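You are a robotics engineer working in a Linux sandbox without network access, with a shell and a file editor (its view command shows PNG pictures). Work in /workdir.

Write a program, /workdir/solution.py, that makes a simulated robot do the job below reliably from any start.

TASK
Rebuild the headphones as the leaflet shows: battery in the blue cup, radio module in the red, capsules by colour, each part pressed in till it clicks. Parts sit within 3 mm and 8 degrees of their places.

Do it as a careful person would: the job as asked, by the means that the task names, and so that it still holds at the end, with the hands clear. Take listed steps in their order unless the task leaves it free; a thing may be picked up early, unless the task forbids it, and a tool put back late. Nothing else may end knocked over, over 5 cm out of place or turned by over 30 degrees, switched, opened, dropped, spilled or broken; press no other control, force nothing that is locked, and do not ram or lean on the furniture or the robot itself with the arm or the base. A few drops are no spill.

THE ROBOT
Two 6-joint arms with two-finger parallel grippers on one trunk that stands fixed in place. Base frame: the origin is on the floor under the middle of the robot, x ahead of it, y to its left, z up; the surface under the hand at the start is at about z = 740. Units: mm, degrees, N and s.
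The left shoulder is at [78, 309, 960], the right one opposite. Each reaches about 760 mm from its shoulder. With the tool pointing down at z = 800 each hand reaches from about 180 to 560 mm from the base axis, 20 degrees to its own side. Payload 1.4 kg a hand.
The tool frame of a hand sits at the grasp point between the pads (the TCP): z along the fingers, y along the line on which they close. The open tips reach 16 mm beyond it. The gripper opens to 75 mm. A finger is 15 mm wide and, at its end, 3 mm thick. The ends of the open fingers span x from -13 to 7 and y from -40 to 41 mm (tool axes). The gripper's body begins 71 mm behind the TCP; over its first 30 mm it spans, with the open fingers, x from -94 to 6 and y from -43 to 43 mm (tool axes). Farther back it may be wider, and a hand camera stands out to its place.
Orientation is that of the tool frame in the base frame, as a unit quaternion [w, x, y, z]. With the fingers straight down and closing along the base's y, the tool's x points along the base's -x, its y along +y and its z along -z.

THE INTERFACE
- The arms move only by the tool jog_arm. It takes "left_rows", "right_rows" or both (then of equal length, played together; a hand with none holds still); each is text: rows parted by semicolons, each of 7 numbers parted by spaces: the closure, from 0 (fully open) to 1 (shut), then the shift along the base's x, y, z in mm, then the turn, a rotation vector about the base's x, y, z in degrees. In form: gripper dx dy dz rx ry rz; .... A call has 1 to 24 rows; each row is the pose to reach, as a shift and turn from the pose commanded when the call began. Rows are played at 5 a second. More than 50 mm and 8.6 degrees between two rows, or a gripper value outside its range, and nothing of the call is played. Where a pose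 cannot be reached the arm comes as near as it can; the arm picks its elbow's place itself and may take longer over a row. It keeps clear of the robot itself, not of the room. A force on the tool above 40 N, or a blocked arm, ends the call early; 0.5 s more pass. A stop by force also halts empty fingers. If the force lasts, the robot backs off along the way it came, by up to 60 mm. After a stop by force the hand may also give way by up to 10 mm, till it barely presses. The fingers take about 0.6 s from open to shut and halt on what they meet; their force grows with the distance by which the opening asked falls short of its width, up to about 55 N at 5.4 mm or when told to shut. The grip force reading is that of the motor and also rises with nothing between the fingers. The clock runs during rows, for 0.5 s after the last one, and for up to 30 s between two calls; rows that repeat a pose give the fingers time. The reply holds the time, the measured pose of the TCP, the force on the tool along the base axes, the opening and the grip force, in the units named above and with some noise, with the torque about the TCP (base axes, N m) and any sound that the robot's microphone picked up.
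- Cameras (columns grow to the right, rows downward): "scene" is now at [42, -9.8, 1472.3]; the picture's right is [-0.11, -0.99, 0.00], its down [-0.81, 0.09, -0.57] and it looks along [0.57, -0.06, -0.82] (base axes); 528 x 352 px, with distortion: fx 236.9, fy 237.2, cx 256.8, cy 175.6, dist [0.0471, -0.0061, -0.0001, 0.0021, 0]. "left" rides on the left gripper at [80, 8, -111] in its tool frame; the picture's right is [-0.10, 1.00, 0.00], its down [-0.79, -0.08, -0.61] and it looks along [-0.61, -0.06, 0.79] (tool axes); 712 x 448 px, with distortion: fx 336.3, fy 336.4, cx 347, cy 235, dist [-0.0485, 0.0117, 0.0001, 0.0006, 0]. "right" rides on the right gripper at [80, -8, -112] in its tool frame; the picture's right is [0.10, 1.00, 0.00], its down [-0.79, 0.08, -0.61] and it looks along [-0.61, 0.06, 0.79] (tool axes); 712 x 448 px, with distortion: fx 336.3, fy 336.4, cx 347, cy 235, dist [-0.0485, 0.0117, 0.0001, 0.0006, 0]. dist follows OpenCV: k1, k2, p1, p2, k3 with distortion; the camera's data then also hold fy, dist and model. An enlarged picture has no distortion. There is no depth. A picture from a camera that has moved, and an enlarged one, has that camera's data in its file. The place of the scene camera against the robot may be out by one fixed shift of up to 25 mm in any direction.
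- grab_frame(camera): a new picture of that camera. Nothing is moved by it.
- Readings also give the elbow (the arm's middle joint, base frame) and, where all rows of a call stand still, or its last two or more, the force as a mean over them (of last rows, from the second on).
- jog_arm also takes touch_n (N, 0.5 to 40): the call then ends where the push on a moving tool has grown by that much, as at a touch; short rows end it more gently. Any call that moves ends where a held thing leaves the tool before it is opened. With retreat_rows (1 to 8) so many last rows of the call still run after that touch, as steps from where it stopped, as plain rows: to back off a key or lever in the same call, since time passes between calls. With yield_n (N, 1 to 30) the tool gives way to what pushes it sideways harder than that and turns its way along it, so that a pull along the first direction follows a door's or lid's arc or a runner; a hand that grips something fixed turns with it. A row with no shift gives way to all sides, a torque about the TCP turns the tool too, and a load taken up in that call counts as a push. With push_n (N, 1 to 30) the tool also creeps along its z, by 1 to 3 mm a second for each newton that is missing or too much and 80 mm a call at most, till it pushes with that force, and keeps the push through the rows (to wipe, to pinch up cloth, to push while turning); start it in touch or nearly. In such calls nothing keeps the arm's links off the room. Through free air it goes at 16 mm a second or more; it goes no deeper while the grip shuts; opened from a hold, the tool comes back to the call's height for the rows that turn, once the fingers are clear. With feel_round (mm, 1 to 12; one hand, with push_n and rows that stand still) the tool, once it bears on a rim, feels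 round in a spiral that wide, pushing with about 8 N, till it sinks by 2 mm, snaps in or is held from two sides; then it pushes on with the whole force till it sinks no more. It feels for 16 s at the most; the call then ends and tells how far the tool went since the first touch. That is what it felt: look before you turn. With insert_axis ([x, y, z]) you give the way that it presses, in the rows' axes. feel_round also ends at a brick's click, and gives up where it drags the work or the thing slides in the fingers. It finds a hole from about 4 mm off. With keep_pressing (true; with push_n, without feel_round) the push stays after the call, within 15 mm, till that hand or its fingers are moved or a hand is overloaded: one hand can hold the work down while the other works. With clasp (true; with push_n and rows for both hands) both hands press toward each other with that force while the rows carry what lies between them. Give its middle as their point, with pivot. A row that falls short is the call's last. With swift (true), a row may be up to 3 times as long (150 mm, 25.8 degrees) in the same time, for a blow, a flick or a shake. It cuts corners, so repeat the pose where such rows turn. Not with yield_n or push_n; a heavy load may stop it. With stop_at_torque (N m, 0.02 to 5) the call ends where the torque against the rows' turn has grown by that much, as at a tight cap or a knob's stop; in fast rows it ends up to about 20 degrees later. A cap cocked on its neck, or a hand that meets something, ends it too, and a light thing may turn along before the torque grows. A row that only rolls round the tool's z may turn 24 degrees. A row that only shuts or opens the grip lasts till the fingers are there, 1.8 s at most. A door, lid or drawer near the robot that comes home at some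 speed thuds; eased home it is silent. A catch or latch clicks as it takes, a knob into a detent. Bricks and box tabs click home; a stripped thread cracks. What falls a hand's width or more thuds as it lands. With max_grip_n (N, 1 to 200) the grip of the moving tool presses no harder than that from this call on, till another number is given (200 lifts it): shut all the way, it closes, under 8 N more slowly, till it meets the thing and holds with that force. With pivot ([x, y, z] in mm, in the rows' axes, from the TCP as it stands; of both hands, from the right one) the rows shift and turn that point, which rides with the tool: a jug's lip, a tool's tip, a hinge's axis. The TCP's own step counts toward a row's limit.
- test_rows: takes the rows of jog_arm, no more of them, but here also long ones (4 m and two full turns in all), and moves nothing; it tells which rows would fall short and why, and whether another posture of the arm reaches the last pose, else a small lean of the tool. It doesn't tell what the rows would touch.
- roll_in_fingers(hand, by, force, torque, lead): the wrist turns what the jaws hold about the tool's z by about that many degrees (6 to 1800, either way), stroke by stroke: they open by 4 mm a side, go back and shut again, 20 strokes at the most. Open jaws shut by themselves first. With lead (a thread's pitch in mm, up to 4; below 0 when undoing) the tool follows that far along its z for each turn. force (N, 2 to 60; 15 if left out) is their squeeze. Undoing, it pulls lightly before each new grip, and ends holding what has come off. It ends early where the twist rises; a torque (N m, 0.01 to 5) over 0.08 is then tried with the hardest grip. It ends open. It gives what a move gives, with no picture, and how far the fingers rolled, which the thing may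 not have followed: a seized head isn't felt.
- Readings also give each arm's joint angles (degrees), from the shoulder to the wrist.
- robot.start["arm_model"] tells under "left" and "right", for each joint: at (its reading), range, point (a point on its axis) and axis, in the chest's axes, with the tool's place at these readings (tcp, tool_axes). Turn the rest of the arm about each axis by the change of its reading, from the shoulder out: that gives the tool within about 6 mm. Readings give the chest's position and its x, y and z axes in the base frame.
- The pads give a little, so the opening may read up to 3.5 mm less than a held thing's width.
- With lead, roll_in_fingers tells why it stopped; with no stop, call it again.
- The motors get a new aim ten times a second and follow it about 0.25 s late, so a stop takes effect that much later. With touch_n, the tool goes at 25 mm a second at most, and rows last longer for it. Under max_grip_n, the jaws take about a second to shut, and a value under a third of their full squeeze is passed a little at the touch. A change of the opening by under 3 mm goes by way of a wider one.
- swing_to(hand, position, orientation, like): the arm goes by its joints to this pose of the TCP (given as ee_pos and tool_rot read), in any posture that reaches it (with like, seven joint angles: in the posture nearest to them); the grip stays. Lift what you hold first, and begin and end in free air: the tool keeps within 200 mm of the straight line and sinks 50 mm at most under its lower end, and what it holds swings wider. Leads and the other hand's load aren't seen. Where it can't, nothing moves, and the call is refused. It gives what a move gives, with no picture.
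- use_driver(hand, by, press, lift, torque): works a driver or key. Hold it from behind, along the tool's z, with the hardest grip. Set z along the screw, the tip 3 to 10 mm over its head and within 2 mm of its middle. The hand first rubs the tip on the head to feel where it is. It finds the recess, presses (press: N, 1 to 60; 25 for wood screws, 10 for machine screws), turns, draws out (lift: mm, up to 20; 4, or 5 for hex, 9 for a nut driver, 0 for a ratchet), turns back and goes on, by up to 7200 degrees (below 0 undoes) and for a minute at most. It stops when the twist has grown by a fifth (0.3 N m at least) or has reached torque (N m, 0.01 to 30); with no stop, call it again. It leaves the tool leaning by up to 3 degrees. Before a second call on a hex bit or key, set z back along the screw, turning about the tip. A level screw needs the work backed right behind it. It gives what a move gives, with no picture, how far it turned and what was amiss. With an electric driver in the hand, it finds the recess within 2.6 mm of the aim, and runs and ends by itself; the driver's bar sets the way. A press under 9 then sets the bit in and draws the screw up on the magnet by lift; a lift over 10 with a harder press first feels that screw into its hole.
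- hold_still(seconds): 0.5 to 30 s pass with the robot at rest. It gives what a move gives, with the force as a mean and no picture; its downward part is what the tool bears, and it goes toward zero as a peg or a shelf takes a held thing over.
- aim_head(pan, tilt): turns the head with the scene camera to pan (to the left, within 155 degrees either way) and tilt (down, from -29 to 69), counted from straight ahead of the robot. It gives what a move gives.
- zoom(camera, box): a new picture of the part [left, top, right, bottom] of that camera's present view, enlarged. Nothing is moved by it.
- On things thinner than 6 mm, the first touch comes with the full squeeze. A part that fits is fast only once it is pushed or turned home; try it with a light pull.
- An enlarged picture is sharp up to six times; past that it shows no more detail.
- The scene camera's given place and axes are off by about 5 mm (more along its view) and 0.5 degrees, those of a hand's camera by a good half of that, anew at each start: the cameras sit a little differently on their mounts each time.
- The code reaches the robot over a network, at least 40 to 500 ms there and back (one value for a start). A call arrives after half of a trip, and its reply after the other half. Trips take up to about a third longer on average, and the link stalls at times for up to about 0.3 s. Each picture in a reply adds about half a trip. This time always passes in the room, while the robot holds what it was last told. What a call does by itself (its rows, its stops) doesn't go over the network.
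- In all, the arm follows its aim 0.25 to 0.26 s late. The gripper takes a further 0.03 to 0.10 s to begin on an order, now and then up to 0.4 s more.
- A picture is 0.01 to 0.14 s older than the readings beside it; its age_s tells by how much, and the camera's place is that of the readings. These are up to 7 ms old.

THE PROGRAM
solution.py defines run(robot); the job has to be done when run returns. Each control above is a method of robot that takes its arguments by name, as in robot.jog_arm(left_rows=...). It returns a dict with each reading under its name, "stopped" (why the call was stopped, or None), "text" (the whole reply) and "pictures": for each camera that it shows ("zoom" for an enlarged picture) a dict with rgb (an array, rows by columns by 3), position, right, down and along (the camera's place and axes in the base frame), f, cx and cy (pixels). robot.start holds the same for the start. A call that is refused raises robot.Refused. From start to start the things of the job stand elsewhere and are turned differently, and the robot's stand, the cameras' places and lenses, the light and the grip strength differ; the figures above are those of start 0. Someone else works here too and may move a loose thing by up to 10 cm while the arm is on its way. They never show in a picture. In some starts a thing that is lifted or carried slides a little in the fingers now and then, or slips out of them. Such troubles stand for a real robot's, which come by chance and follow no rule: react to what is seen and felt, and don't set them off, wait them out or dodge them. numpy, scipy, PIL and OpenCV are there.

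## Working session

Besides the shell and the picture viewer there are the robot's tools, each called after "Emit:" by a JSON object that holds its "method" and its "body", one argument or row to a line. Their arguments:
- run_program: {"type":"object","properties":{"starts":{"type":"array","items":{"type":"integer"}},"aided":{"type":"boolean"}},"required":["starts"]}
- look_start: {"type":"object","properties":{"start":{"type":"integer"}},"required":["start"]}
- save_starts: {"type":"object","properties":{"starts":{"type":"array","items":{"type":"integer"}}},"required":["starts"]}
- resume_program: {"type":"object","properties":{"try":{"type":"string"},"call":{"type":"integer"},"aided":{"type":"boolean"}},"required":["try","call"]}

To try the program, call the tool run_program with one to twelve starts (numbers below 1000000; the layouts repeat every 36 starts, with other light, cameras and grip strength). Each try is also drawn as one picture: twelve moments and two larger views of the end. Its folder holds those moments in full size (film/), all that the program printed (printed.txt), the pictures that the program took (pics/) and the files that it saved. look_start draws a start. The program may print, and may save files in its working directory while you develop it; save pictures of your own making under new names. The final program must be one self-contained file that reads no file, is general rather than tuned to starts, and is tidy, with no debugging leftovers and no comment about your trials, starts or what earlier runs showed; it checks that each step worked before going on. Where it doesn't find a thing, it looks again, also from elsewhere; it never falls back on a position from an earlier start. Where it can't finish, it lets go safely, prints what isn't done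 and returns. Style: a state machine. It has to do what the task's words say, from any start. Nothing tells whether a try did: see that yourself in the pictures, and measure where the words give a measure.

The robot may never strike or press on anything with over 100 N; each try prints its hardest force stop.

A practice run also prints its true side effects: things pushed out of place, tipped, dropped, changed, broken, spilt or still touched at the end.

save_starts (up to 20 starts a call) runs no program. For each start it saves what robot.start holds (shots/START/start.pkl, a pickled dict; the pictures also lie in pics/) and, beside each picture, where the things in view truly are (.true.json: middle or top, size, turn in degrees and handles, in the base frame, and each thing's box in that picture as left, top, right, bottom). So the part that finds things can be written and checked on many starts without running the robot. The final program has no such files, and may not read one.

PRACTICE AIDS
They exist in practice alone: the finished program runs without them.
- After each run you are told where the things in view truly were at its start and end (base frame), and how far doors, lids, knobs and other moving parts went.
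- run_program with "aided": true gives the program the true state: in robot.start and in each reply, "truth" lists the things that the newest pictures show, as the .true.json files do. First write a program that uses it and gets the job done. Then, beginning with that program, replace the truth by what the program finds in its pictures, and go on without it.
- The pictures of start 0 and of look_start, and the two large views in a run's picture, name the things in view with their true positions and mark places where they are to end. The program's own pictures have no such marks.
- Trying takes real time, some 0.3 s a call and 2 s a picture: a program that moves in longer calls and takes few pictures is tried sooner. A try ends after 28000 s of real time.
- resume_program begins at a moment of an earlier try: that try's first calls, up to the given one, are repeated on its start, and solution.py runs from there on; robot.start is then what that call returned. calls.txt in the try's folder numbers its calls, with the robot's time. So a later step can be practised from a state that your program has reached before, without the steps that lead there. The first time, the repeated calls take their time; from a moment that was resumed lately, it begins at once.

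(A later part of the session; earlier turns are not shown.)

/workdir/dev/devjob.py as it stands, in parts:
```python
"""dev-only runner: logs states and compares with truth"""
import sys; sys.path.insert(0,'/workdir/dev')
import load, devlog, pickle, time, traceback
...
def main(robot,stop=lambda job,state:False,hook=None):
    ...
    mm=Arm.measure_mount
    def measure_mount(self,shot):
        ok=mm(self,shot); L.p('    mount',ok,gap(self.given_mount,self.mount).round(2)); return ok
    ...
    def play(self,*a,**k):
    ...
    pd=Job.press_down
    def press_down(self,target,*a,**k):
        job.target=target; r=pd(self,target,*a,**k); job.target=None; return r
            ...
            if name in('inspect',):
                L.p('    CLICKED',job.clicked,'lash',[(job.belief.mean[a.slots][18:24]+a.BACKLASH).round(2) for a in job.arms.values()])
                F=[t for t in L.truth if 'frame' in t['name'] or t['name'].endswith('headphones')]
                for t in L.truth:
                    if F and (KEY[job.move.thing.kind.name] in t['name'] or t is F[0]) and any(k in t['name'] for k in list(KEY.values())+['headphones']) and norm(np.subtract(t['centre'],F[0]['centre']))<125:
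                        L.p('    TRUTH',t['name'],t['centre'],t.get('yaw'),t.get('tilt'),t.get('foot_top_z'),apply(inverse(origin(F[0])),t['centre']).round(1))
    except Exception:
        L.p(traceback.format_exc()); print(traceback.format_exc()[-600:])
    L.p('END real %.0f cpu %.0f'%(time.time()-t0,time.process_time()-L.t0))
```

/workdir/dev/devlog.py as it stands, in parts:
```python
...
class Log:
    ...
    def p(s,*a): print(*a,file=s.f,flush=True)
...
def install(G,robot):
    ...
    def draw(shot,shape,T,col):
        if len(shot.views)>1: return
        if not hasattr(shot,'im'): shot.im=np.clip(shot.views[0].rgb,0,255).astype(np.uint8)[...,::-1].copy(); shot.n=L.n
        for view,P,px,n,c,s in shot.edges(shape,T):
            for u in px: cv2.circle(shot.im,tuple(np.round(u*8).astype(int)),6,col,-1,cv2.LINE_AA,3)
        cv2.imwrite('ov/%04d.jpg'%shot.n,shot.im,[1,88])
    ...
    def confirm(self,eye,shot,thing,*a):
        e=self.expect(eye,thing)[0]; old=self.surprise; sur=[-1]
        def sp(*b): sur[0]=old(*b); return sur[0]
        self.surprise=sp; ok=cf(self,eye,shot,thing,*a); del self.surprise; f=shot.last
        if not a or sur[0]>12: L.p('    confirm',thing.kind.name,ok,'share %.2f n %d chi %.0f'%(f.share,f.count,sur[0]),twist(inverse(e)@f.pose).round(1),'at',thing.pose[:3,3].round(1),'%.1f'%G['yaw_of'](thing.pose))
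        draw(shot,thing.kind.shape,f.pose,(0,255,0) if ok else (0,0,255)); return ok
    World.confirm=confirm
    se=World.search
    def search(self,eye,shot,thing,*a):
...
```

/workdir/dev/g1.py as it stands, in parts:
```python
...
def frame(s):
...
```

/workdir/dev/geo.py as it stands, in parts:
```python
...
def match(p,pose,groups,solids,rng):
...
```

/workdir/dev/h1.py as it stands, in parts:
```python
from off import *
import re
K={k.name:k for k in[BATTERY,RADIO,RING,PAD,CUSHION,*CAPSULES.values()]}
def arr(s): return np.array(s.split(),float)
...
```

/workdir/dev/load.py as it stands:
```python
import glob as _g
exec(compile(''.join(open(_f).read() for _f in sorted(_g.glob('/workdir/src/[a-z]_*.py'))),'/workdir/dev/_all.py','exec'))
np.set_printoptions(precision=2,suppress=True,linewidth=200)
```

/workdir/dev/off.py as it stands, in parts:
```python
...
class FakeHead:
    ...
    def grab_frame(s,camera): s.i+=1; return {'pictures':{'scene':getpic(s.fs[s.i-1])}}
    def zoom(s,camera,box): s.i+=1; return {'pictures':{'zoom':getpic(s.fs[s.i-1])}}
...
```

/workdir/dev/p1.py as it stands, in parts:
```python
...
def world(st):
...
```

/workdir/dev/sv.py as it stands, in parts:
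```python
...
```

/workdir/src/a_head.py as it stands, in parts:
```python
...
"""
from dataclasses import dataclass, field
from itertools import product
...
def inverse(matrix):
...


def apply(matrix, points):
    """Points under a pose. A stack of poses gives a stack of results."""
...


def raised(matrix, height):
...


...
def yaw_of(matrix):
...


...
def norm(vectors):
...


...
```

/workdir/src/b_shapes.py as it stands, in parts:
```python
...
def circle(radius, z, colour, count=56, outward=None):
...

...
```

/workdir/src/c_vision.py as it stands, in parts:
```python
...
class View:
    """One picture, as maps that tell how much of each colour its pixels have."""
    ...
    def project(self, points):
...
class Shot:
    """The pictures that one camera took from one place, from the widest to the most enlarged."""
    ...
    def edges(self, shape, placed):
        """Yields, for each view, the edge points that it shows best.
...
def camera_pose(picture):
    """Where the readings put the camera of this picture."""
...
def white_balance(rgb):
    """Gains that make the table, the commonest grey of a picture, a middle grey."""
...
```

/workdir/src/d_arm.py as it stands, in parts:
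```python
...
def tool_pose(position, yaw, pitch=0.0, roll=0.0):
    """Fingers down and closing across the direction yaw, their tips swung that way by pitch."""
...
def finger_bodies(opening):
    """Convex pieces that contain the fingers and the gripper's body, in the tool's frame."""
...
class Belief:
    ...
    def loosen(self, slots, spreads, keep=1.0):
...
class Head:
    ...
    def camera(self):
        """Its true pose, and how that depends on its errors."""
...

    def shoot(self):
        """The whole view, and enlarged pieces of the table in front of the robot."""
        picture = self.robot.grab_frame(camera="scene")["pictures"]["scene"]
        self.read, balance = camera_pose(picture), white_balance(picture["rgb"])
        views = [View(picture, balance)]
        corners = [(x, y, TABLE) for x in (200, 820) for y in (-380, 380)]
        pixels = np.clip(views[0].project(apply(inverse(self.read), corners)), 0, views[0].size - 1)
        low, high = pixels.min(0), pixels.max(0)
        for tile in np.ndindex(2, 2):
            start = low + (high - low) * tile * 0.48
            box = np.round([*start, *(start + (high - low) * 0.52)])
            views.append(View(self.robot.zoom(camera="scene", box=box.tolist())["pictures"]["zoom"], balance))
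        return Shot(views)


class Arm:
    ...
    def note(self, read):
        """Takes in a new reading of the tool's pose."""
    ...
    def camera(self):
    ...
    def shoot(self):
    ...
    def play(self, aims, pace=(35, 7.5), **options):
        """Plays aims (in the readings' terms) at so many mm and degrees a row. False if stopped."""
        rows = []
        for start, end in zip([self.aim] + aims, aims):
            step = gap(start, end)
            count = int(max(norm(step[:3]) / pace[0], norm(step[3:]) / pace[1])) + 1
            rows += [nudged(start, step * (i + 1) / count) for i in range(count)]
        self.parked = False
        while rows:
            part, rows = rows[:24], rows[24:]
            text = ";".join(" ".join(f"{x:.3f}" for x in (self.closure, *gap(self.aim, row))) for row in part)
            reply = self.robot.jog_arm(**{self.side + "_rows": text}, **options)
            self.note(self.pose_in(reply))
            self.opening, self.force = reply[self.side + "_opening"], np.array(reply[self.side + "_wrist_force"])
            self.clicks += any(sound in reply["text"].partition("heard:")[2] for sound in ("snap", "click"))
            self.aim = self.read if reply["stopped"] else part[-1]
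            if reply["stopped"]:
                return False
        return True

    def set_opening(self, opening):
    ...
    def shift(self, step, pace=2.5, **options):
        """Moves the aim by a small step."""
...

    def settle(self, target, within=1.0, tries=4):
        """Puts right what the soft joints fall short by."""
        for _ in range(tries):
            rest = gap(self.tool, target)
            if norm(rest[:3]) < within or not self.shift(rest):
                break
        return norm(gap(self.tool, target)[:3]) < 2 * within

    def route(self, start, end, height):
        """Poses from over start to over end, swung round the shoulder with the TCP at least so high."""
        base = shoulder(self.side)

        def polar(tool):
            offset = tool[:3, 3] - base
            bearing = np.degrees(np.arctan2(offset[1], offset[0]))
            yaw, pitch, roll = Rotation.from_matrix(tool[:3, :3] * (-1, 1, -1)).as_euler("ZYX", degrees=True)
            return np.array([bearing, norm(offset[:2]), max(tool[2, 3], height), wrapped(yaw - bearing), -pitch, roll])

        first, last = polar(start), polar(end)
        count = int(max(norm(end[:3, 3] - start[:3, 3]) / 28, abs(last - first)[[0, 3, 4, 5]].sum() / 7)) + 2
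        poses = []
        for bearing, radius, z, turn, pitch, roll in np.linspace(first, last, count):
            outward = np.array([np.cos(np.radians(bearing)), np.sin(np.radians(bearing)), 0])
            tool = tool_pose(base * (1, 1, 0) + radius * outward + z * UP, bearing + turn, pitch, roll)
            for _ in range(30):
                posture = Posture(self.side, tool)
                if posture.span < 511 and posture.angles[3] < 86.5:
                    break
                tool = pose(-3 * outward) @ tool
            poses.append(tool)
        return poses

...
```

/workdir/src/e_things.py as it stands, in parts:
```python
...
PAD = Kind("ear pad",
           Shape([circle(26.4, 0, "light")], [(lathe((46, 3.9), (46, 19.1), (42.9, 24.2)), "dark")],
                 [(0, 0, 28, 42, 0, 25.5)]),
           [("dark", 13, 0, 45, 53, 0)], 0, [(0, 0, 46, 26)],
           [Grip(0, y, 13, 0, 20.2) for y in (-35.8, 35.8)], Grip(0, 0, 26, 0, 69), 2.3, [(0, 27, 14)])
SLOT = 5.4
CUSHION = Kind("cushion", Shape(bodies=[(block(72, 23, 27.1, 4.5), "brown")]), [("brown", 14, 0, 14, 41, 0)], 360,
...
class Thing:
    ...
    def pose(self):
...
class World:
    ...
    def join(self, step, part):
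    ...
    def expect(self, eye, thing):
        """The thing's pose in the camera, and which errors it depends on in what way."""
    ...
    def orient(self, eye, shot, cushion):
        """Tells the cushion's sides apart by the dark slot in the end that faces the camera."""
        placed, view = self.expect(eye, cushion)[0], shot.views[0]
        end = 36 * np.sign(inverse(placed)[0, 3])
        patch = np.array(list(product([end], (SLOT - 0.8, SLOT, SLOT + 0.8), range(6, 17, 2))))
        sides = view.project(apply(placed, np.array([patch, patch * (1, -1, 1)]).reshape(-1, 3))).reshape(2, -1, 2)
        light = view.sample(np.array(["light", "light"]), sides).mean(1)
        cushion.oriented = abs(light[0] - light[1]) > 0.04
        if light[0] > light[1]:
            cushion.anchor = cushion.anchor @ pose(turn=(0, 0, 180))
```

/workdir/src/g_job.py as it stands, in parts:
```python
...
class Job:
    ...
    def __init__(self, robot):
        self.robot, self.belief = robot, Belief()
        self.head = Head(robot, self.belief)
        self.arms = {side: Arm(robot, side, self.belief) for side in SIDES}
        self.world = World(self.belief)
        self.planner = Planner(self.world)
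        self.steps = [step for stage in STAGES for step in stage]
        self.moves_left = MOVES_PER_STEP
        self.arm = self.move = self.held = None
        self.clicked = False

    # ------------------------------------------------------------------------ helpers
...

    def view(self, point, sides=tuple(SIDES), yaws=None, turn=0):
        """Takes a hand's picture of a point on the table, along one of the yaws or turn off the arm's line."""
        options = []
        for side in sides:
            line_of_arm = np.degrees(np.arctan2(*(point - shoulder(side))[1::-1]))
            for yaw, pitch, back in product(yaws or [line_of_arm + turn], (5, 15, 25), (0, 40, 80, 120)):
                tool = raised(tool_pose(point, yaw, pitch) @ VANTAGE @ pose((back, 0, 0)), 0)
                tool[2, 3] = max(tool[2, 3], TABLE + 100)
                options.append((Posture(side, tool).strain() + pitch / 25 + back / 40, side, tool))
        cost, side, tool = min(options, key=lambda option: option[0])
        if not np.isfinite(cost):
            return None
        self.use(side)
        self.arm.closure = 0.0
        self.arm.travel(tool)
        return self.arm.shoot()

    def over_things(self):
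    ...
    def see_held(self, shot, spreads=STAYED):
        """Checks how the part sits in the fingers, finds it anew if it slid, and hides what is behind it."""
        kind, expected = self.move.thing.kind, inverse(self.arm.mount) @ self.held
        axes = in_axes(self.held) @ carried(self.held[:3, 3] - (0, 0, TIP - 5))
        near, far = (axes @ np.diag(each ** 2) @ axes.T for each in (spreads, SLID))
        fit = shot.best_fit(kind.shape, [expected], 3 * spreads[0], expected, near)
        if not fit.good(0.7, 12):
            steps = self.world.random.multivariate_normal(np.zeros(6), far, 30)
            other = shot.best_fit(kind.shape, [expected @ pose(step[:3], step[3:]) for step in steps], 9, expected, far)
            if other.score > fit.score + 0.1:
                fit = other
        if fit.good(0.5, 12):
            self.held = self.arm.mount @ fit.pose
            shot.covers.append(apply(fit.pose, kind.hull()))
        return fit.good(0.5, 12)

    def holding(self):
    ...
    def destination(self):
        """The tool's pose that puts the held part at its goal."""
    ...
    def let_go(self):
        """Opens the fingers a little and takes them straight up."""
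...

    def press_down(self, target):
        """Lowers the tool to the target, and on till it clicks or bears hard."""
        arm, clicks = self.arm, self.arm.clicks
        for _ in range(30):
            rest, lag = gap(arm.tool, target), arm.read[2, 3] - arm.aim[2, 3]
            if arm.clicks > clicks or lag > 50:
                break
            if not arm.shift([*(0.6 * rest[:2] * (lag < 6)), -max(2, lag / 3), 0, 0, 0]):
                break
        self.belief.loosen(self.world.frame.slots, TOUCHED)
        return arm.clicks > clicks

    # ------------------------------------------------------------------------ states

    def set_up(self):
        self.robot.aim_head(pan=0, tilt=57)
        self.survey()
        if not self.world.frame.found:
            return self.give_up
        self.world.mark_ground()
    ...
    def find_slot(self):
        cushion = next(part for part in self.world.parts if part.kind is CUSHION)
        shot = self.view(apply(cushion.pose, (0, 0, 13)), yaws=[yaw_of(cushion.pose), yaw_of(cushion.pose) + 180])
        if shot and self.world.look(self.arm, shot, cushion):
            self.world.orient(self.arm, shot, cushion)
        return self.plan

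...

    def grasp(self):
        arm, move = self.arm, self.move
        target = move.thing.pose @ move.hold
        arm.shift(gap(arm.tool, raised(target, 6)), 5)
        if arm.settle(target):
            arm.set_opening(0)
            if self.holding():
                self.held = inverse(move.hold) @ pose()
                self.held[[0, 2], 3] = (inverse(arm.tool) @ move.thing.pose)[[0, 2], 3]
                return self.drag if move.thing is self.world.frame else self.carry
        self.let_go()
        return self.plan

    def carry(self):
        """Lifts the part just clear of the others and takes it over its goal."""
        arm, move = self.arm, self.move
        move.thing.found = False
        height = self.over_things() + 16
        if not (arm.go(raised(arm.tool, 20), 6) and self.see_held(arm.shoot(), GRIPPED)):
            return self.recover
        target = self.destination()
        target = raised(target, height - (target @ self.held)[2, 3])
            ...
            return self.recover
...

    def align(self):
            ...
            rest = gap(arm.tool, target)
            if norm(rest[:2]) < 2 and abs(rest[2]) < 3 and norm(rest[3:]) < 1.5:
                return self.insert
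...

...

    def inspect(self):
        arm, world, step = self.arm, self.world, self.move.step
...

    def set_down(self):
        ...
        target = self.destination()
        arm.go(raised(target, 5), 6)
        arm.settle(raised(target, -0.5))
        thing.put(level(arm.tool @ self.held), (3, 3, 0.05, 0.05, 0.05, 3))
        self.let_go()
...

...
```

```bash
cd /workdir; cat > dev/ed.py <<'EOF'
def sub(f,a,b,n=1):
    f='/workdir/'+f; s=open(f).read(); assert a in s,(f,a); open(f,'w').write(s.replace(a,b,n))
def span(f,a,b,new):
    f='/workdir/'+f; s=open(f).read(); i=s.index(a); j=s.index(b,i+1) if b else len(s); open(f,'w').write(s[:i]+new+s[j:])
A,B,C,D,E,F,G=['src/'+n+'.py' for n in 'a_head b_shapes c_vision d_arm e_things f_plan g_job'.split()]
EOF
cd dev; python3 - <<'EOF'
from ed import *
sub(E,"(42.9, 24.2)), \"dark\")],\n                 [(0, 0, 28, 42, 0, 25.5)]),","(42.9, 24.2), (38, 26)), \"dark\")],\n                 [(0, 0, 27.5, 45, 4, 19), (0, 0, 29, 40, 0, 24.5)]),")
sub(E,"SLOT = 5.4","SLOT = 5.7")
sub(E,"placed, view = self.expect(eye, cushion)[0], shot.views[0]","placed, view = self.expect(eye, cushion)[0], shot.views[-1]")
span(D,"    def shoot(self):\n        picture = self.robot.grab_frame(camera=self.side)","    def measure_mount",'''    def shoot(self, detail=None):
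        """The whole view, and an enlarged piece around the point detail."""
        picture = self.robot.grab_frame(camera=self.side)["pictures"][self.side]
        self.note(camera_pose(picture) @ inverse(self.given_mount))
        balance = white_balance(picture["rgb"])
        views = [View(picture, balance)]
        if detail is not None:
            half = views[0].size / 6
            middle = np.clip(views[0].project(apply(inverse(self.camera()[0]), detail)), half, views[0].size - half - 1)
            box = np.round([*(middle - half), *(middle + half)]).tolist()
            views.append(View(self.robot.zoom(camera=self.side, box=box)["pictures"]["zoom"], balance))
        return Shot(views, [apply(inverse(self.mount), body) for body in finger_bodies(self.opening)])

''')
span(D,"    def settle","    def route",'''    def settle(self, target, aside=2.0, above=2.5):
        """Moves to a near target, and puts right what the soft joints fall short by. Returns the rest."""
        for gain in (1.0, 0.7, 0.7, 0.7):
            rest = gap(self.tool, target)
            off_level = abs(rest[2]) > above
            if norm(rest[:2]) < aside and norm(rest[3:]) < 1 and not off_level:
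                break
            if not self.shift(gain * rest * (1, 1, off_level, 1, 1, 1), 4):
                break
        return gap(self.tool, target)

''')
sub(D,'''            self.clicks += any(sound in reply["text"].partition("heard:")[2] for sound in ("snap", "click"))
''','''            for sound in re.findall(r"snap|click|pop", reply["text"].partition("heard:")[2]):
                self.sounds.append(sound == "pop")
''')
sub(D,'self.sounds.append(sound == "pop")','self.clicks += -1 if sound == "pop" else 1')
sub(A,"from dataclasses","import re\nfrom dataclasses")
span(G,"    def press_down","    # ----",'''    def press_down(self, target):
        """Lowers the tool to the target, feels round if it is held up, and presses. True once it clicks."""
        arm, clicks = self.arm, self.arm.clicks
        circles = [2.0, 3.5, 5.0]
        self.belief.loosen(self.world.frame.slots, TOUCHED)
        for _ in range(40):
            rest, lag = gap(arm.tool, target), arm.read[2, 3] - arm.aim[2, 3]
            if arm.clicks > clicks or lag > 40:
                break
            if lag > 10 and rest[2] < -0.5 and circles:
                rim = circle(circles.pop(0), 0, None, 10)[0]
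                moved = arm.play([pose(point) @ arm.aim for point in rim] + [arm.aim])
            else:
                moved = arm.shift([*(0.6 * rest[:2] * (lag < 6)), -max(2, lag / 3), 0, 0, 0])
            if not moved:
                break
        return arm.clicks > clicks

''')
span(G,"    def grasp","    def carry",'''    def grasp(self):
        arm, move = self.arm, self.move
        rest = arm.settle(move.thing.pose @ move.hold)
        if norm(rest[:2]) < 4 and abs(rest[2]) < 5:
            arm.set_opening(0)
            if self.holding():
                self.held, self.misses = inverse(move.hold), 0
                self.held[[0, 2], 3] = (inverse(arm.tool) @ move.thing.pose)[[0, 2], 3]
                return self.drag if move.thing is self.world.frame else self.carry
        self.let_go()
        return self.plan

''')
span(G,"            if norm(rest[:2]) < 2 and abs","    def inspect",'''            if norm(rest[:2]) < 2 and abs(rest[2]) < 4 and norm(rest[3:]) < 1.5:
                return self.insert
            if norm(rest[:2]) > 5:
                arm.shift(rest * (1, 1, 0, 1, 1, 1), 8)
            else:
                arm.settle(target, 1.5)
        return self.insert

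    def insert(self):
        """Presses the part in. If it does not click, it is lifted and aimed anew."""
        arm, target = self.arm, self.destination()
        self.clicked = self.press_down(target)
        self.misses += 1
        if self.clicked or self.misses > 3:
            self.let_go()
            return self.inspect
        arm.play([arm.read], (8, 3))
        arm.go(raised(target, self.move.thing.kind.entry + 8), 4)
        return self.align

''')
sub(G,"        self.clicked = False\n","        self.clicked, self.misses = False, 0\n")
sub(G,"yaws=None, turn=0):","yaws=None, turn=0, detail=None):")
sub(G,"        return self.arm.shoot()\n","        return self.arm.shoot(detail)\n")
sub(G,"tool = raised(tool_pose(point, yaw, pitch) @ VANTAGE @ pose((back, 0, 0)), 0)","tool = tool_pose(point, yaw, pitch) @ VANTAGE @ pose((back, 0, 0))")
sub(G,"        shot = self.view(apply(cushion.pose, (0, 0, 13)), yaws=[yaw_of(cushion.pose), yaw_of(cushion.pose) + 180])","        middle, yaw = apply(cushion.pose, (0, 0, 13)), yaw_of(cushion.pose)\n        shot = self.view(middle, yaws=[yaw + turn for turn in (0, 180, 20, -20, 160, -160)], detail=middle)")
sub(G,"if other.score > fit.score + 0.1:","if other.score > fit.score + 0.15:")
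sub(G,"        arm.go(raised(target, 5), 6)\n        arm.settle(raised(target, -0.5))\n","        arm.go(raised(target, 8), 6)\n        arm.settle(raised(target, -2))\n")
# dev records
sub('dev/devjob.py',"        return ok\n    Job.see_held","        L.recs.append((L.n,'held '+self.move.thing.kind.name,f.pose,cov,f.share))\n        return ok\n    Job.see_held")
sub('dev/devjob.py',"    L.p('END","    pickle.dump(L.recs,open('recs.pkl','wb'))\n    L.p('END")
sub('dev/devlog.py',"s.np=0;","s.recs=[];")
sub('dev/devlog.py',"        draw(shot,thing.kind.shape,f.pose,(0,255,0)","        L.recs.append((L.n,thing.kind.name+(str(len(self.done)) if thing is self.frame else ''),f.pose,list(shot.covers),f.share))\n        draw(shot,thing.kind.shape,f.pose,(0,255,0)")
sub('dev/devlog.py',"if len(shot.views)>1: return","if len(shot.views)>2: return")
sub('dev/devlog.py',"in shot.edges(shape,T):","in Shot(shot.views[:1],shot.covers).edges(shape,T):")
EOF
cat > brief.py <<'EOF'
import sys,re,glob
def brief(d):
    o=[]; ins=0; txt=open(d+'/log.txt').read().split('\n'); on=False
    for l in txt:
        s=l.strip()
        m=re.match(r'STATE approach real \d+ (\w)\w+ (.*) ([\d.]+) pitch (\d+) (\w*)(.*)',s)
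        if m: o.append('\n  %s %s%s%s'%(m[2][:9],m[1],m[4],re.sub(' +',' ',m[6]))); on=True; continue
        if not on and 'Error' not in s: continue
        m=re.match(r'STATE (\w+)',s)
        if m and m[1] not in('grasp','carry','align','plan','inspect'): o.append(m[1]+':' if m[1]=='insert' else m[1].upper()); ins=0
        if s.startswith('#'):
            n=s.split()[0]; ins+=1
            if ' n11 ' in s and o[-1].startswith(('insert','o')): o.append('o')
            h=re.search(r"heard: ([^']*)",s)
            if h: o.append(h[1])
            st=re.search(r' o [\d.]+ ([a-zA-Z][^\[]*)',s)
            if st: o.append('%s STOP(%s)'%(n,st[1][:50]))
        if s.startswith('held'):
            c=[float(x) for x in re.search(r'change \[(.*?)\]',s)[1].split()]; sh=float(s.split()[3])
            if 'False' in s or sh<.7 or abs(c[2])>1.2 or abs(c[4])>2: o.append('%s held(%s %.2f %s)'%(n,s.split()[1][0],sh,c))
        if s.startswith('search'): o.append('%s search(%s %s)'%(n,s.split()[1][:5],'T' if 'True' in s else 'F'))
        if s.startswith(('NOTE','END','File')) or 'Error' in s: o.append(s[:140])
        if 'CLICKED False' in s: o.append('NOCLICK')
    t=' '.join(o); t=re.sub(r'\n  (\S+( \S+)? [lr]\d+) +insert: snap(?= *(\n|FIN|END))',r' [\1]',t)
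    print(d.split('/')[-1],re.sub(' +',' ',t))
for a in sys.argv[1:]:
    for d in sorted(glob.glob(f'/workdir/runs/{a}*')): brief(d)
EOF
python3 -c "import devjob"; python3 brief.py 014
```

```text
014_start0  [battery l0] 
 radio mod r0 #69 held(T 0.84 [-1.6, -0.0, 3.1, -0.1, 1.7, 0.1]) insert: NOCLICK [baffle ri l0] 
 baffle ri r0 insert: snap pop [blue caps l0] 
 red capsu r0 insert: snap, snap pop [ear pad l0] [ear pad r0] FIND_SLOT 
 frame r0 [ -53. -114. 0. 0. 0. 94.] DRAG HUNT APPROACH insert: snap FINISH END real 613 cpu 15
014_start1 
 battery r0 [battery r0] 
 radio mod r0 
 radio mod r0 #91 held(T 0.71 [-1.5, 0.1, 2.7, -0.2, 2.6, 0.3]) insert: snap [baffle ri l0] [baffle ri r0] [blue caps l0] [red capsu r0] 
 ear pad r0 [ear pad r0] 
 ear pad l32 #347 held(T 0.85 [-0.4, -0.2, -1.7, -0.1, -1.6, -0.4]) #351 held(T 0.80 [-0.7, 0.4, 1.9, -0.3, -6.7, 1.0]) #355 held(T 0.79 [0.9, -0.1, -0.2, 0.2, 7.7, -0.5]) insert: snap FIND_SLOT 
 frame r0 [-10. -4. 0. 0. -0. -75.] #384 search(frame T) DRAG HUNT APPROACH insert: snap FINISH END real 680 cpu 19
```

Emit:
{"method": "run_program", "body": {
  "starts": [2,3,4,5,6,7],
  "aided": true
}}

```text
start 2: the program ran to its end; ended at 323 s after 176 calls; force stops 0; side effects: none; picture: runs/015_start2/film.png
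truly, at the start (base frame, mm): bare headphone frame middle [468.0, -113.0, 753.0], turned -90.0 degrees; headphone battery middle [304.0, -56.0, 746.0], turned 81.0 degrees; radio module middle [237.0, -102.0, 746.0], turned -166.0 degrees; baffle ring middle [395.0, 145.0, 748.0], turned 65.0 degrees; blue speaker capsule middle [261.0, 124.0, 748.0], turned -25.0 degrees; ear pad middle [535.0, 82.0, 753.0], turned -70.0 degrees; baffle ring middle [359.0, -312.0, 748.0], turned 50.0 degrees; red speaker capsule middle [250.0, -242.0, 748.0], turned 75.0 degrees; ear pad middle [490.0, -298.0, 753.0], turned 168.0 degrees; headband cushion middle [299.0, 32.0, 753.0], turned -104.0 degrees; wheelhouse roof middle [395.0, -472.0, 751.0], turned -70.0 degrees; wheelhouse middle [380.0, -545.0, 755.0], turned -105.0 degrees; deckhouse middle [525.0, -515.0, 755.0], turned -28.0 degrees; blue tape gun middle [414.0, 349.0, 769.0], turned 10.0 degrees
truly, at the end (base frame, mm): bare headphone frame middle [467.0, -115.0, 753.0], turned -90.0 degrees; headphone battery middle [411.0, -53.0, 751.0], turned 91.0 degrees; radio module middle [412.0, -179.0, 751.0], turned -90.0 degrees; baffle ring middle [411.0, -53.0, 769.0], turned 98.0 degrees; blue speaker capsule middle [261.0, 124.0, 748.0], turned -25.0 degrees; ear pad middle [535.0, 82.0, 753.0], turned -70.0 degrees; baffle ring middle [412.0, -179.0, 769.0], turned 17.0 degrees; red speaker capsule middle [250.0, -242.0, 748.0], turned 75.0 degrees; ear pad middle [490.0, -298.0, 753.0], turned 168.0 degrees; headband cushion middle [299.0, 32.0, 753.0], turned -104.0 degrees; brown carton right bottom flap middle [310.0, 560.0, 744.0], turned to -0.0 degrees (shut 90.0, open 0.0); brown carton back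 bottom flap middle [306.0, 590.0, 751.0], turned to 0.0 degrees (shut 90.0, open 0.0); brown carton right wall middle [390.0, 560.0, 744.0], turned to 2.0 degrees (shut 90.0, open 0.0); brown carton back wall middle [390.0, 590.0, 751.0], turned to 178.0 degrees (shut 90.0, open 0.0); brown carton front bottom flap middle [306.0, 730.0, 742.0], turned to 0.0 degrees (shut 90.0, open 0.0); brown carton right top flap middle [470.0, 560.0, 744.0], turned to -0.0 degrees (shut 90.0, open 0.0)
truly, parts that move: brown carton back bottom flap turns from 90 (shut) to 0 (open) degrees: 0 at the start, 0 to 0 on the way, 0 at the end; brown carton front bottom flap turns from 90 (shut) to 0 (open) degrees: 0 at the start, 0 to 0 on the way, 0 at the end; brown carton left bottom flap turns from 90 (shut) to 0 (open) degrees: 0 at the start, 0 to 0 on the way, 0 at the end; brown carton left wall turns from 90 (shut) to 0 (open) degrees: 2 at the start, 2 to 2 on the way, 2 at the end; brown carton right bottom flap turns from 90 (shut) to 0 (open) degrees: -0 at the start, -0 to -0 on the way, -0 at the end; brown carton right wall turns from 90 (shut) to 0 (open) degrees: 2 at the start, 2 to 2 on the way, 2 at the end; brown carton back wall turns from 90 (shut) to 0 (open) degrees: 178 at the start, 178 to 178 on the way, 178 at the end; brown carton back top flap turns from 90 (shut) to 0 (open) degrees: 0 at the start, 0 to 0 on the way, 0 at the end

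start 3: the program ran to its end; ended at 588 s after 424 calls; force stops 0; side effects: none; picture: runs/015_start3/film.png
truly, at the start (base frame, mm): bare headphone frame middle [575.0, 10.0, 753.0], turned 6.0 degrees; headphone battery middle [405.0, 51.0, 746.0], turned -127.0 degrees; radio module middle [522.0, -154.0, 746.0], turned 162.0 degrees; baffle ring middle [533.0, 185.0, 748.0], turned -93.0 degrees; blue speaker capsule middle [496.0, 313.0, 748.0], turned -140.0 degrees; ear pad middle [679.0, 260.0, 753.0], turned 60.0 degrees; baffle ring middle [487.0, -246.0, 748.0], turned 27.0 degrees; red speaker capsule middle [379.0, -224.0, 748.0], turned 13.0 degrees; ear pad middle [701.0, -177.0, 753.0], turned 85.0 degrees; headband cushion middle [402.0, -111.0, 753.0], turned 47.0 degrees; wheelhouse middle [530.0, -445.0, 755.0], turned -105.0 degrees; wheelhouse roof middle [545.0, -372.0, 751.0], turned -70.0 degrees; model sea base middle [572.0, -670.0, 756.0], turned -90.0 degrees; deckhouse middle [675.0, -415.0, 755.0], turned -28.0 degrees
truly, at the end (base frame, mm): bare headphone frame middle [507.0, 33.0, 753.0], turned -72.0 degrees; baffle ring middle [434.0, 76.0, 769.0], turned -82.0 degrees; blue speaker capsule middle [434.0, 76.0, 778.0], turned 110.0 degrees; ear pad middle [434.0, 76.0, 788.0], turned 14.0 degrees; baffle ring middle [473.0, -44.0, 769.0], turned 126.0 degrees; red speaker capsule middle [473.0, -44.0, 778.0], turned -37.0 degrees; ear pad middle [701.0, -177.0, 753.0], turned 86.0 degrees; headband cushion middle [402.0, -111.0, 753.0], turned 47.0 degrees; brown carton right bottom flap middle [460.0, 660.0, 744.0], turned to -0.0 degrees (shut 90.0, open 0.0); brown carton back bottom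 flap middle [456.0, 690.0, 751.0], turned to 0.0 degrees (shut 90.0, open 0.0); wheelhouse middle [530.0, -445.0, 755.0], turned -105.0 degrees; brown carton right wall middle [540.0, 660.0, 744.0], turned to 2.0 degrees (shut 90.0, open 0.0); wheelhouse roof middle [545.0, -372.0, 751.0], turned -70.0 degrees; blue tape gun middle [564.0, 449.0, 769.0], turned 10.0 degrees; brown carton back wall middle [540.0, 690.0, 751.0], turned to 178.0 degrees (shut 90.0, open 0.0); model sea base middle [572.0, -670.0, 756.0], turned -90.0 degrees
truly, parts that move: brown carton back bottom flap turns from 90 (shut) to 0 (open) degrees: 0 at the start, 0 to 0 on the way, 0 at the end; brown carton back wall turns from 90 (shut) to 0 (open) degrees: 178 at the start, 178 to 178 on the way, 178 at the end; brown carton right bottom flap turns from 90 (shut) to 0 (open) degrees: -0 at the start, -0 to -0 on the way, -0 at the end; brown carton right wall turns from 90 (shut) to 0 (open) degrees: 2 at the start, 2 to 2 on the way, 2 at the end; brown carton front bottom flap turns from 90 (shut) to 0 (open) degrees: 0 at the start, 0 to 0 on the way, 0 at the end; brown carton right top flap turns from 90 (shut) to 0 (open) degrees: -0 at the start, -0 to -0 on the way, -0 at the end

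start 4: the program ran to its end; ended at 473 s after 291 calls; force stops 0; side effects: none; picture: runs/015_start4/film.png
truly, at the start (base frame, mm): bare headphone frame middle [469.0, 25.0, 753.0], turned -83.0 degrees; headphone battery middle [269.0, -15.0, 746.0], turned -148.0 degrees; radio module middle [388.0, -141.0, 746.0], turned -146.0 degrees; baffle ring middle [356.0, 214.0, 748.0], turned -146.0 degrees; blue speaker capsule middle [228.0, 81.0, 748.0], turned -163.0 degrees; ear pad middle [524.0, 221.0, 753.0], turned 67.0 degrees; baffle ring middle [399.0, -237.0, 748.0], turned 11.0 degrees; red speaker capsule middle [271.0, -200.0, 748.0], turned -12.0 degrees; ear pad middle [525.0, -186.0, 753.0], turned -16.0 degrees; headband cushion middle [279.0, -117.0, 753.0], turned 22.0 degrees; wheelhouse roof middle [395.0, -372.0, 751.0], turned -70.0 degrees; wheelhouse middle [380.0, -445.0, 755.0], turned -105.0 degrees; deckhouse middle [525.0, -415.0, 755.0], turned -28.0 degrees; model buoy middle [600.0, -490.0, 759.0], turned -90.0 degrees
truly, at the end (base frame, mm): bare headphone frame middle [469.0, 28.0, 753.0], turned -85.0 degrees; baffle ring middle [408.0, 86.0, 769.0], turned 123.0 degrees; ear pad middle [408.0, 86.0, 788.0], turned 43.0 degrees; baffle ring middle [419.0, -39.0, 769.0], turned -12.0 degrees; ear pad middle [419.0, -39.0, 788.0], turned -13.0 degrees; headband cushion middle [279.0, -117.0, 753.0], turned 22.0 degrees; wheelhouse middle [380.0, -445.0, 755.0], turned -105.0 degrees; wheelhouse roof middle [395.0, -372.0, 751.0], turned -70.0 degrees; model sea base middle [422.0, -670.0, 756.0], turned -90.0 degrees; deckhouse middle [525.0, -415.0, 755.0], turned -28.0 degrees; model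 hull middle [575.0, -670.0, 760.0], turned -88.0 degrees; model buoy middle [600.0, -490.0, 759.0], turned -90.0 degrees
truly, parts that move: brown carton back wall turns from 90 (shut) to 0 (open) degrees: 178 at the start, 178 to 178 on the way, 178 at the end; brown carton left bottom flap turns from 90 (shut) to 0 (open) degrees: 0 at the start, 0 to 0 on the way, 0 at the end; brown carton right bottom flap turns from 90 (shut) to 0 (open) degrees: -0 at the start, -0 to -0 on the way, -0 at the end; brown carton back bottom flap turns from 90 (shut) to 0 (open) degrees: 0 at the start, 0 to 0 on the way, 0 at the end; brown carton right wall turns from 90 (shut) to 0 (open) degrees: 2 at the start, 2 to 2 on the way, 2 at the end; brown carton back top flap turns from 90 (shut) to 0 (open) degrees: 0 at the start, 0 to 0 on the way, 0 at the end

start 5: the program ran to its end; ended at 541 s after 356 calls; force stops 0; side effects: none; picture: runs/015_start5/film.png
truly, at the start (base frame, mm): bare headphone frame middle [478.0, 28.0, 753.0], turned -83.0 degrees; headphone battery middle [234.0, 188.0, 746.0], turned -86.0 degrees; radio module middle [285.0, -23.0, 746.0], turned 115.0 degrees; baffle ring middle [403.0, 270.0, 748.0], turned -106.0 degrees; blue speaker capsule middle [293.0, 266.0, 748.0], turned 142.0 degrees; ear pad middle [535.0, 272.0, 753.0], turned -93.0 degrees; baffle ring middle [358.0, -190.0, 748.0], turned 118.0 degrees; red speaker capsule middle [251.0, -189.0, 748.0], turned 78.0 degrees; ear pad middle [482.0, -187.0, 753.0], turned -5.0 degrees; headband cushion middle [274.0, 61.0, 753.0], turned 178.0 degrees; wheelhouse roof middle [395.0, -322.0, 751.0], turned -70.0 degrees; wheelhouse middle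 [380.0, -395.0, 755.0], turned -105.0 degrees; deckhouse middle [525.0, -365.0, 755.0], turned -28.0 degrees
truly, at the end (base frame, mm): bare headphone frame middle [426.0, -24.0, 753.0], turned -150.0 degrees; baffle ring middle [452.0, 56.0, 769.0], turned 102.0 degrees; blue speaker capsule middle [452.0, 56.0, 778.0], turned -4.0 degrees; ear pad middle [452.0, 56.0, 788.0], turned 175.0 degrees; baffle ring middle [344.0, -7.0, 769.0], turned 26.0 degrees; red speaker capsule middle [344.0, -7.0, 778.0], turned 83.0 degrees; ear pad middle [344.0, -7.0, 788.0], turned -95.0 degrees; headband cushion middle [471.0, -100.0, 756.0], turned -150.0 degrees; blue tape gun middle [414.0, 499.0, 769.0], turned 10.0 degrees; wheelhouse middle [380.0, -395.0, 755.0], turned -105.0 degrees; model sea base middle [422.0, -620.0, 756.0], turned -90.0 degrees; brown carton back bottom flap middle [306.0, 740.0, 751.0], turned to 0.0 degrees (shut 90.0, open 0.0); brown carton right wall middle [390.0, 710.0, 744.0], turned to 2.0 degrees (shut 90.0, open 0.0); wheelhouse roof middle [395.0, -322.0, 751.0], turned -70.0 degrees; brown carton back wall middle [390.0, 740.0, 751.0], turned to 178.0 degrees (shut 90.0, open 0.0); deckhouse middle [525.0, -365.0, 755.0], turned -28.0 degrees
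truly, parts that move: brown carton back bottom flap turns from 90 (shut) to 0 (open) degrees: 0 at the start, 0 to 0 on the way, 0 at the end; brown carton back wall turns from 90 (shut) to 0 (open) degrees: 178 at the start, 178 to 178 on the way, 178 at the end; brown carton back top flap turns from 90 (shut) to 0 (open) degrees: 0 at the start, 0 to 0 on the way, 0 at the end; brown carton right bottom flap turns from 90 (shut) to 0 (open) degrees: -0 at the start, -0 to -0 on the way, -0 at the end; brown carton right wall turns from 90 (shut) to 0 (open) degrees: 2 at the start, 2 to 2 on the way, 2 at the end
The headphones are rebuilt.

start 6: the program ran to its end; ended at 526 s after 319 calls; force stops 0; side effects: none; picture: runs/015_start6/film.png
truly, at the start (base frame, mm): bare headphone frame middle [575.0, -19.0, 753.0], turned 3.0 degrees; headphone battery middle [426.0, -40.0, 746.0], turned -92.0 degrees; radio module middle [408.0, 21.0, 746.0], turned 45.0 degrees; baffle ring middle [481.0, 175.0, 748.0], turned 38.0 degrees; blue speaker capsule middle [353.0, 210.0, 748.0], turned 104.0 degrees; ear pad middle [608.0, 192.0, 753.0], turned 177.0 degrees; baffle ring middle [496.0, -198.0, 748.0], turned -107.0 degrees; red speaker capsule middle [389.0, -170.0, 748.0], turned -60.0 degrees; ear pad middle [634.0, -202.0, 753.0], turned 12.0 degrees; headband cushion middle [335.0, -7.0, 753.0], turned -85.0 degrees; brown carton right bottom flap middle [410.0, 610.0, 744.0], turned to -0.0 degrees (shut 90.0, open 0.0); brown carton back bottom flap middle [406.0, 640.0, 751.0], turned to 0.0 degrees (shut 90.0, open 0.0); blue tape gun middle [514.0, 399.0, 769.0], turned 10.0 degrees; brown carton right wall middle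 [490.0, 610.0, 744.0], turned to 2.0 degrees (shut 90.0, open 0.0); brown carton back wall middle [490.0, 640.0, 751.0], turned to 178.0 degrees (shut 90.0, open 0.0); brown carton right top flap middle [570.0, 610.0, 744.0], turned to -0.0 degrees (shut 90.0, open 0.0)
truly, at the end (base frame, mm): bare headphone frame middle [520.0, -37.0, 753.0], turned 0.0 degrees; baffle ring middle [457.0, -93.0, 769.0], turned 19.0 degrees; blue speaker capsule middle [457.0, -93.0, 778.0], turned 25.0 degrees; ear pad middle [457.0, -93.0, 788.0], turned 135.0 degrees; baffle ring middle [583.0, -93.0, 769.0], turned -107.0 degrees; red speaker capsule middle [583.0, -93.0, 778.0], turned -47.0 degrees; ear pad middle [583.0, -93.0, 788.0], turned 26.0 degrees; headband cushion middle [520.0, 51.0, 756.0], turned 0.0 degrees; brown carton right bottom flap middle [410.0, 610.0, 744.0], turned to -0.0 degrees (shut 90.0, open 0.0); brown carton back bottom flap middle [406.0, 640.0, 751.0], turned to 0.0 degrees (shut 90.0, open 0.0); wheelhouse middle [480.0, -495.0, 755.0], turned -105.0 degrees; brown carton right wall middle [490.0, 610.0, 744.0], turned to 2.0 degrees (shut 90.0, open 0.0); brown carton back wall middle [490.0, 640.0, 751.0], turned to 178.0 degrees (shut 90.0, open 0.0); wheelhouse roof middle [495.0, -422.0, 751.0], turned -70.0 degrees; blue tape gun middle [514.0, 399.0, 769.0], turned 10.0 degrees; brown carton front bottom flap middle [406.0, 780.0, 742.0], turned to 0.0 degrees (shut 90.0, open 0.0)
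truly, parts that move: brown carton right bottom flap turns from 90 (shut) to 0 (open) degrees: -0 at the start, -0 to -0 on the way, -0 at the end; brown carton back bottom flap turns from 90 (shut) to 0 (open) degrees: 0 at the start, 0 to 0 on the way, 0 at the end; brown carton right wall turns from 90 (shut) to 0 (open) degrees: 2 at the start, 2 to 2 on the way, 2 at the end; brown carton back wall turns from 90 (shut) to 0 (open) degrees: 178 at the start, 178 to 178 on the way, 178 at the end; brown carton right top flap turns from 90 (shut) to 0 (open) degrees: -0 at the start, -0 to -0 on the way, -0 at the end; brown carton front bottom flap turns from 90 (shut) to 0 (open) degrees: 0 at the start, 0 to 0 on the way, 0 at the end; brown carton back top flap turns from 90 (shut) to 0 (open) degrees: 0 at the start, 0 to 0 on the way, 0 at the end
The headphones are rebuilt.

start 7: the program ran to its end; ended at 459 s after 317 calls; force stops 0; side effects: none; picture: runs/015_start7/film.png
truly, at the start (base frame, mm): bare headphone frame middle [514.0, -50.0, 753.0], turned -84.0 degrees; headphone battery middle [331.0, -4.0, 746.0], turned -142.0 degrees; radio module middle [375.0, -165.0, 746.0], turned 80.0 degrees; baffle ring middle [459.0, 182.0, 748.0], turned 180.0 degrees; blue speaker capsule middle [368.0, 90.0, 748.0], turned 0.0 degrees; ear pad middle [576.0, 235.0, 753.0], turned -11.0 degrees; baffle ring middle [478.0, -237.0, 748.0], turned -99.0 degrees; red speaker capsule middle [372.0, -252.0, 748.0], turned -126.0 degrees; ear pad middle [625.0, -270.0, 753.0], turned -94.0 degrees; headband cushion middle [339.0, -103.0, 753.0], turned 179.0 degrees; wheelhouse roof middle [495.0, -422.0, 751.0], turned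 -70.0 degrees; wheelhouse middle [480.0, -495.0, 755.0], turned -105.0 degrees
truly, at the end (base frame, mm): bare headphone frame middle [524.0, -185.0, 753.0], turned -174.0 degrees; baffle ring middle [581.0, -123.0, 769.0], turned 130.0 degrees; blue speaker capsule middle [581.0, -123.0, 778.0], turned 147.0 degrees; ear pad middle [581.0, -123.0, 788.0], turned -150.0 degrees; baffle ring middle [456.0, -136.0, 769.0], turned 140.0 degrees; red speaker capsule middle [456.0, -136.0, 778.0], turned 120.0 degrees; ear pad middle [456.0, -136.0, 788.0], turned 117.0 degrees; headband cushion middle [533.0, -273.0, 756.0], turned -174.0 degrees; brown carton back bottom flap middle [406.0, 640.0, 751.0], turned to 0.0 degrees (shut 90.0, open 0.0); wheelhouse middle [480.0, -495.0, 755.0], turned -105.0 degrees; wheelhouse roof middle [495.0, -422.0, 751.0], turned -70.0 degrees; brown carton back wall middle [490.0, 640.0, 751.0], turned to 178.0 degrees (shut 90.0, open 0.0); blue tape gun middle [514.0, 399.0, 769.0], turned 10.0 degrees; brown carton front bottom flap middle [406.0, 780.0, 742.0], turned to 0.0 degrees (shut 90.0, open 0.0); model sea base middle [522.0, -720.0, 756.0], turned -90.0 degrees; brown carton left bottom flap middle [410.0, 810.0, 748.0], turned to 0.0 degrees (shut 90.0, open 0.0)
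truly, parts that move: brown carton right wall turns from 90 (shut) to 0 (open) degrees: 2 at the start, 2 to 2 on the way, 2 at the end; brown carton back wall turns from 90 (shut) to 0 (open) degrees: 178 at the start, 178 to 178 on the way, 178 at the end; brown carton front bottom flap turns from 90 (shut) to 0 (open) degrees: 0 at the start, 0 to 0 on the way, 0 at the end; brown carton right top flap turns from 90 (shut) to 0 (open) degrees: -0 at the start, -0 to -0 on the way, -0 at the end; brown carton left bottom flap turns from 90 (shut) to 0 (open) degrees: 0 at the start, 0 to 0 on the way, 0 at the end; brown carton back bottom flap turns from 90 (shut) to 0 (open) degrees: 0 at the start, 0 to 0 on the way, 0 at the end; brown carton back top flap turns from 90 (shut) to 0 (open) degrees: 0 at the start, 0 to 0 on the way, 0 at the end; brown carton right bottom flap turns from 90 (shut) to 0 (open) degrees: -0 at the start, -0 to -0 on the way, -0 at the end
The headphones are rebuilt.
```

```bash
cd /workdir; python3 dev/brief.py 015 | cut -c1-420
```

```text
015_start2  [battery r0] 
 radio mod r0 #54 search(radio T) [radio mod r0] [baffle ri l0] [baffle ri r0] 
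 blue caps r0 
 blue caps r0 
 blue caps r0 
 blue caps r0 END real 362 cpu 11
015_start3  [battery r19] 
 frame r19 [-126. 58. 0. 0. -0. -78.] DRAG HUNT 
 radio mod r10 insert: o o o insert: o o o insert: o o o insert: o o o NOCLICK [baffle ri l0] 
 baffle ri r0 insert: o snap 
 blue caps l0 #241 search(blue T) [blue caps l0] [red capsu r0] 
 ear pad r30 [-137. -27. 0. 0. 0. 0.] #301 search(ear T) #309 held(F 0.35 [0.0, 0.0, 0.0, 0.0, 0.0, 0.0]) RECOVER HUNT 
 ear pad r38 [-137. -27. 0. 0. 0. 0.] #331 held(T 0.94 [-0.8, 1.6, 5.3, -1.3, -0.2, 0.6]) SET_DOWN [ear pad l32] 
 ear pad r0 #370 search(ear F) HUNT #373 search(ear T) 
 ear pad r30 [-137. -27. 0. 0. 0. 0.] #388 held(F 0.20 [0.0, 0.0, 0.0, 0.0, 0.0, 0.0]) RECOVER HUNT 
 ear pad r38 [-137. -27. 0. 0. 0. 0.] #408 held(T 0.95 [1.0, 1.9, 5.7, 0.3, 0.2, 0.5]) SET_DOWN 
 ear pad r0 #417 search(ear F) HUNT #420 search(ear T) END real 684 cpu 17
015_start4  [battery l0] [radio mod r0] [baffle ri l0] [baffle ri r0] [blue caps l0] [red capsu r0] 
 ear pad l0 #214 held(T 0.64 [0.0, -0.0, -0.0, -0.0, 0.0, -0.0]) insert: snap 
 ear pad r0 #236 held(T 0.81 [-3.2, 0.2, -1.8, -0.6, 1.8, 0.2]) insert: snap FIND_SLOT APPROACH APPROACH APPROACH END real 550 cpu 13
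015_start5  [battery l0] [radio mod r0] 
 baffle ri l0 insert: o o o insert: snap [baffle ri r0] [blue caps l0] [red capsu r0] [ear pad l0] [ear pad r0] FIND_SLOT 
 frame l0 [-40. 6. 0. -0. -0. -67.] DRAG HUNT APPROACH insert: snap FINISH END real 674 cpu 16
015_start6  [battery r19] 
 frame r0 [-67. -33. 0. 0. -0. -9.] DRAG HUNT [radio mod r26] [baffle ri l26] 
 baffle ri r26 #136 held(T 0.67 [-1.4, -0.5, -0.1, -0.3, -0.1, 1.1]) #138 held(T 0.67 [0.0, -0.0, 0.0, 0.0, -0.0, -0.0]) insert: snap [blue caps l26] [red capsu r26] [ear pad l26] [ear pad r26] FIND_SLOT APPROACH insert: snap FINISH END real 598 cpu 16
015_start7  [battery r10] [radio mod r0] 
 baffle ri l0 #80 held(T 1.00 [-1.3, 0.5, -1.4, 0.1, 0.1, -0.6]) insert: snap pop [baffle ri r0] 
 blue caps l0 insert: snap, snap [red capsu r0] [ear pad l10] [ear pad r0] FIND_SLOT 
 frame r0 [ 50. -74. 0. 0. -0. -97.] DRAG HUNT APPROACH insert: snap FINISH END real 589 cpu 15
```

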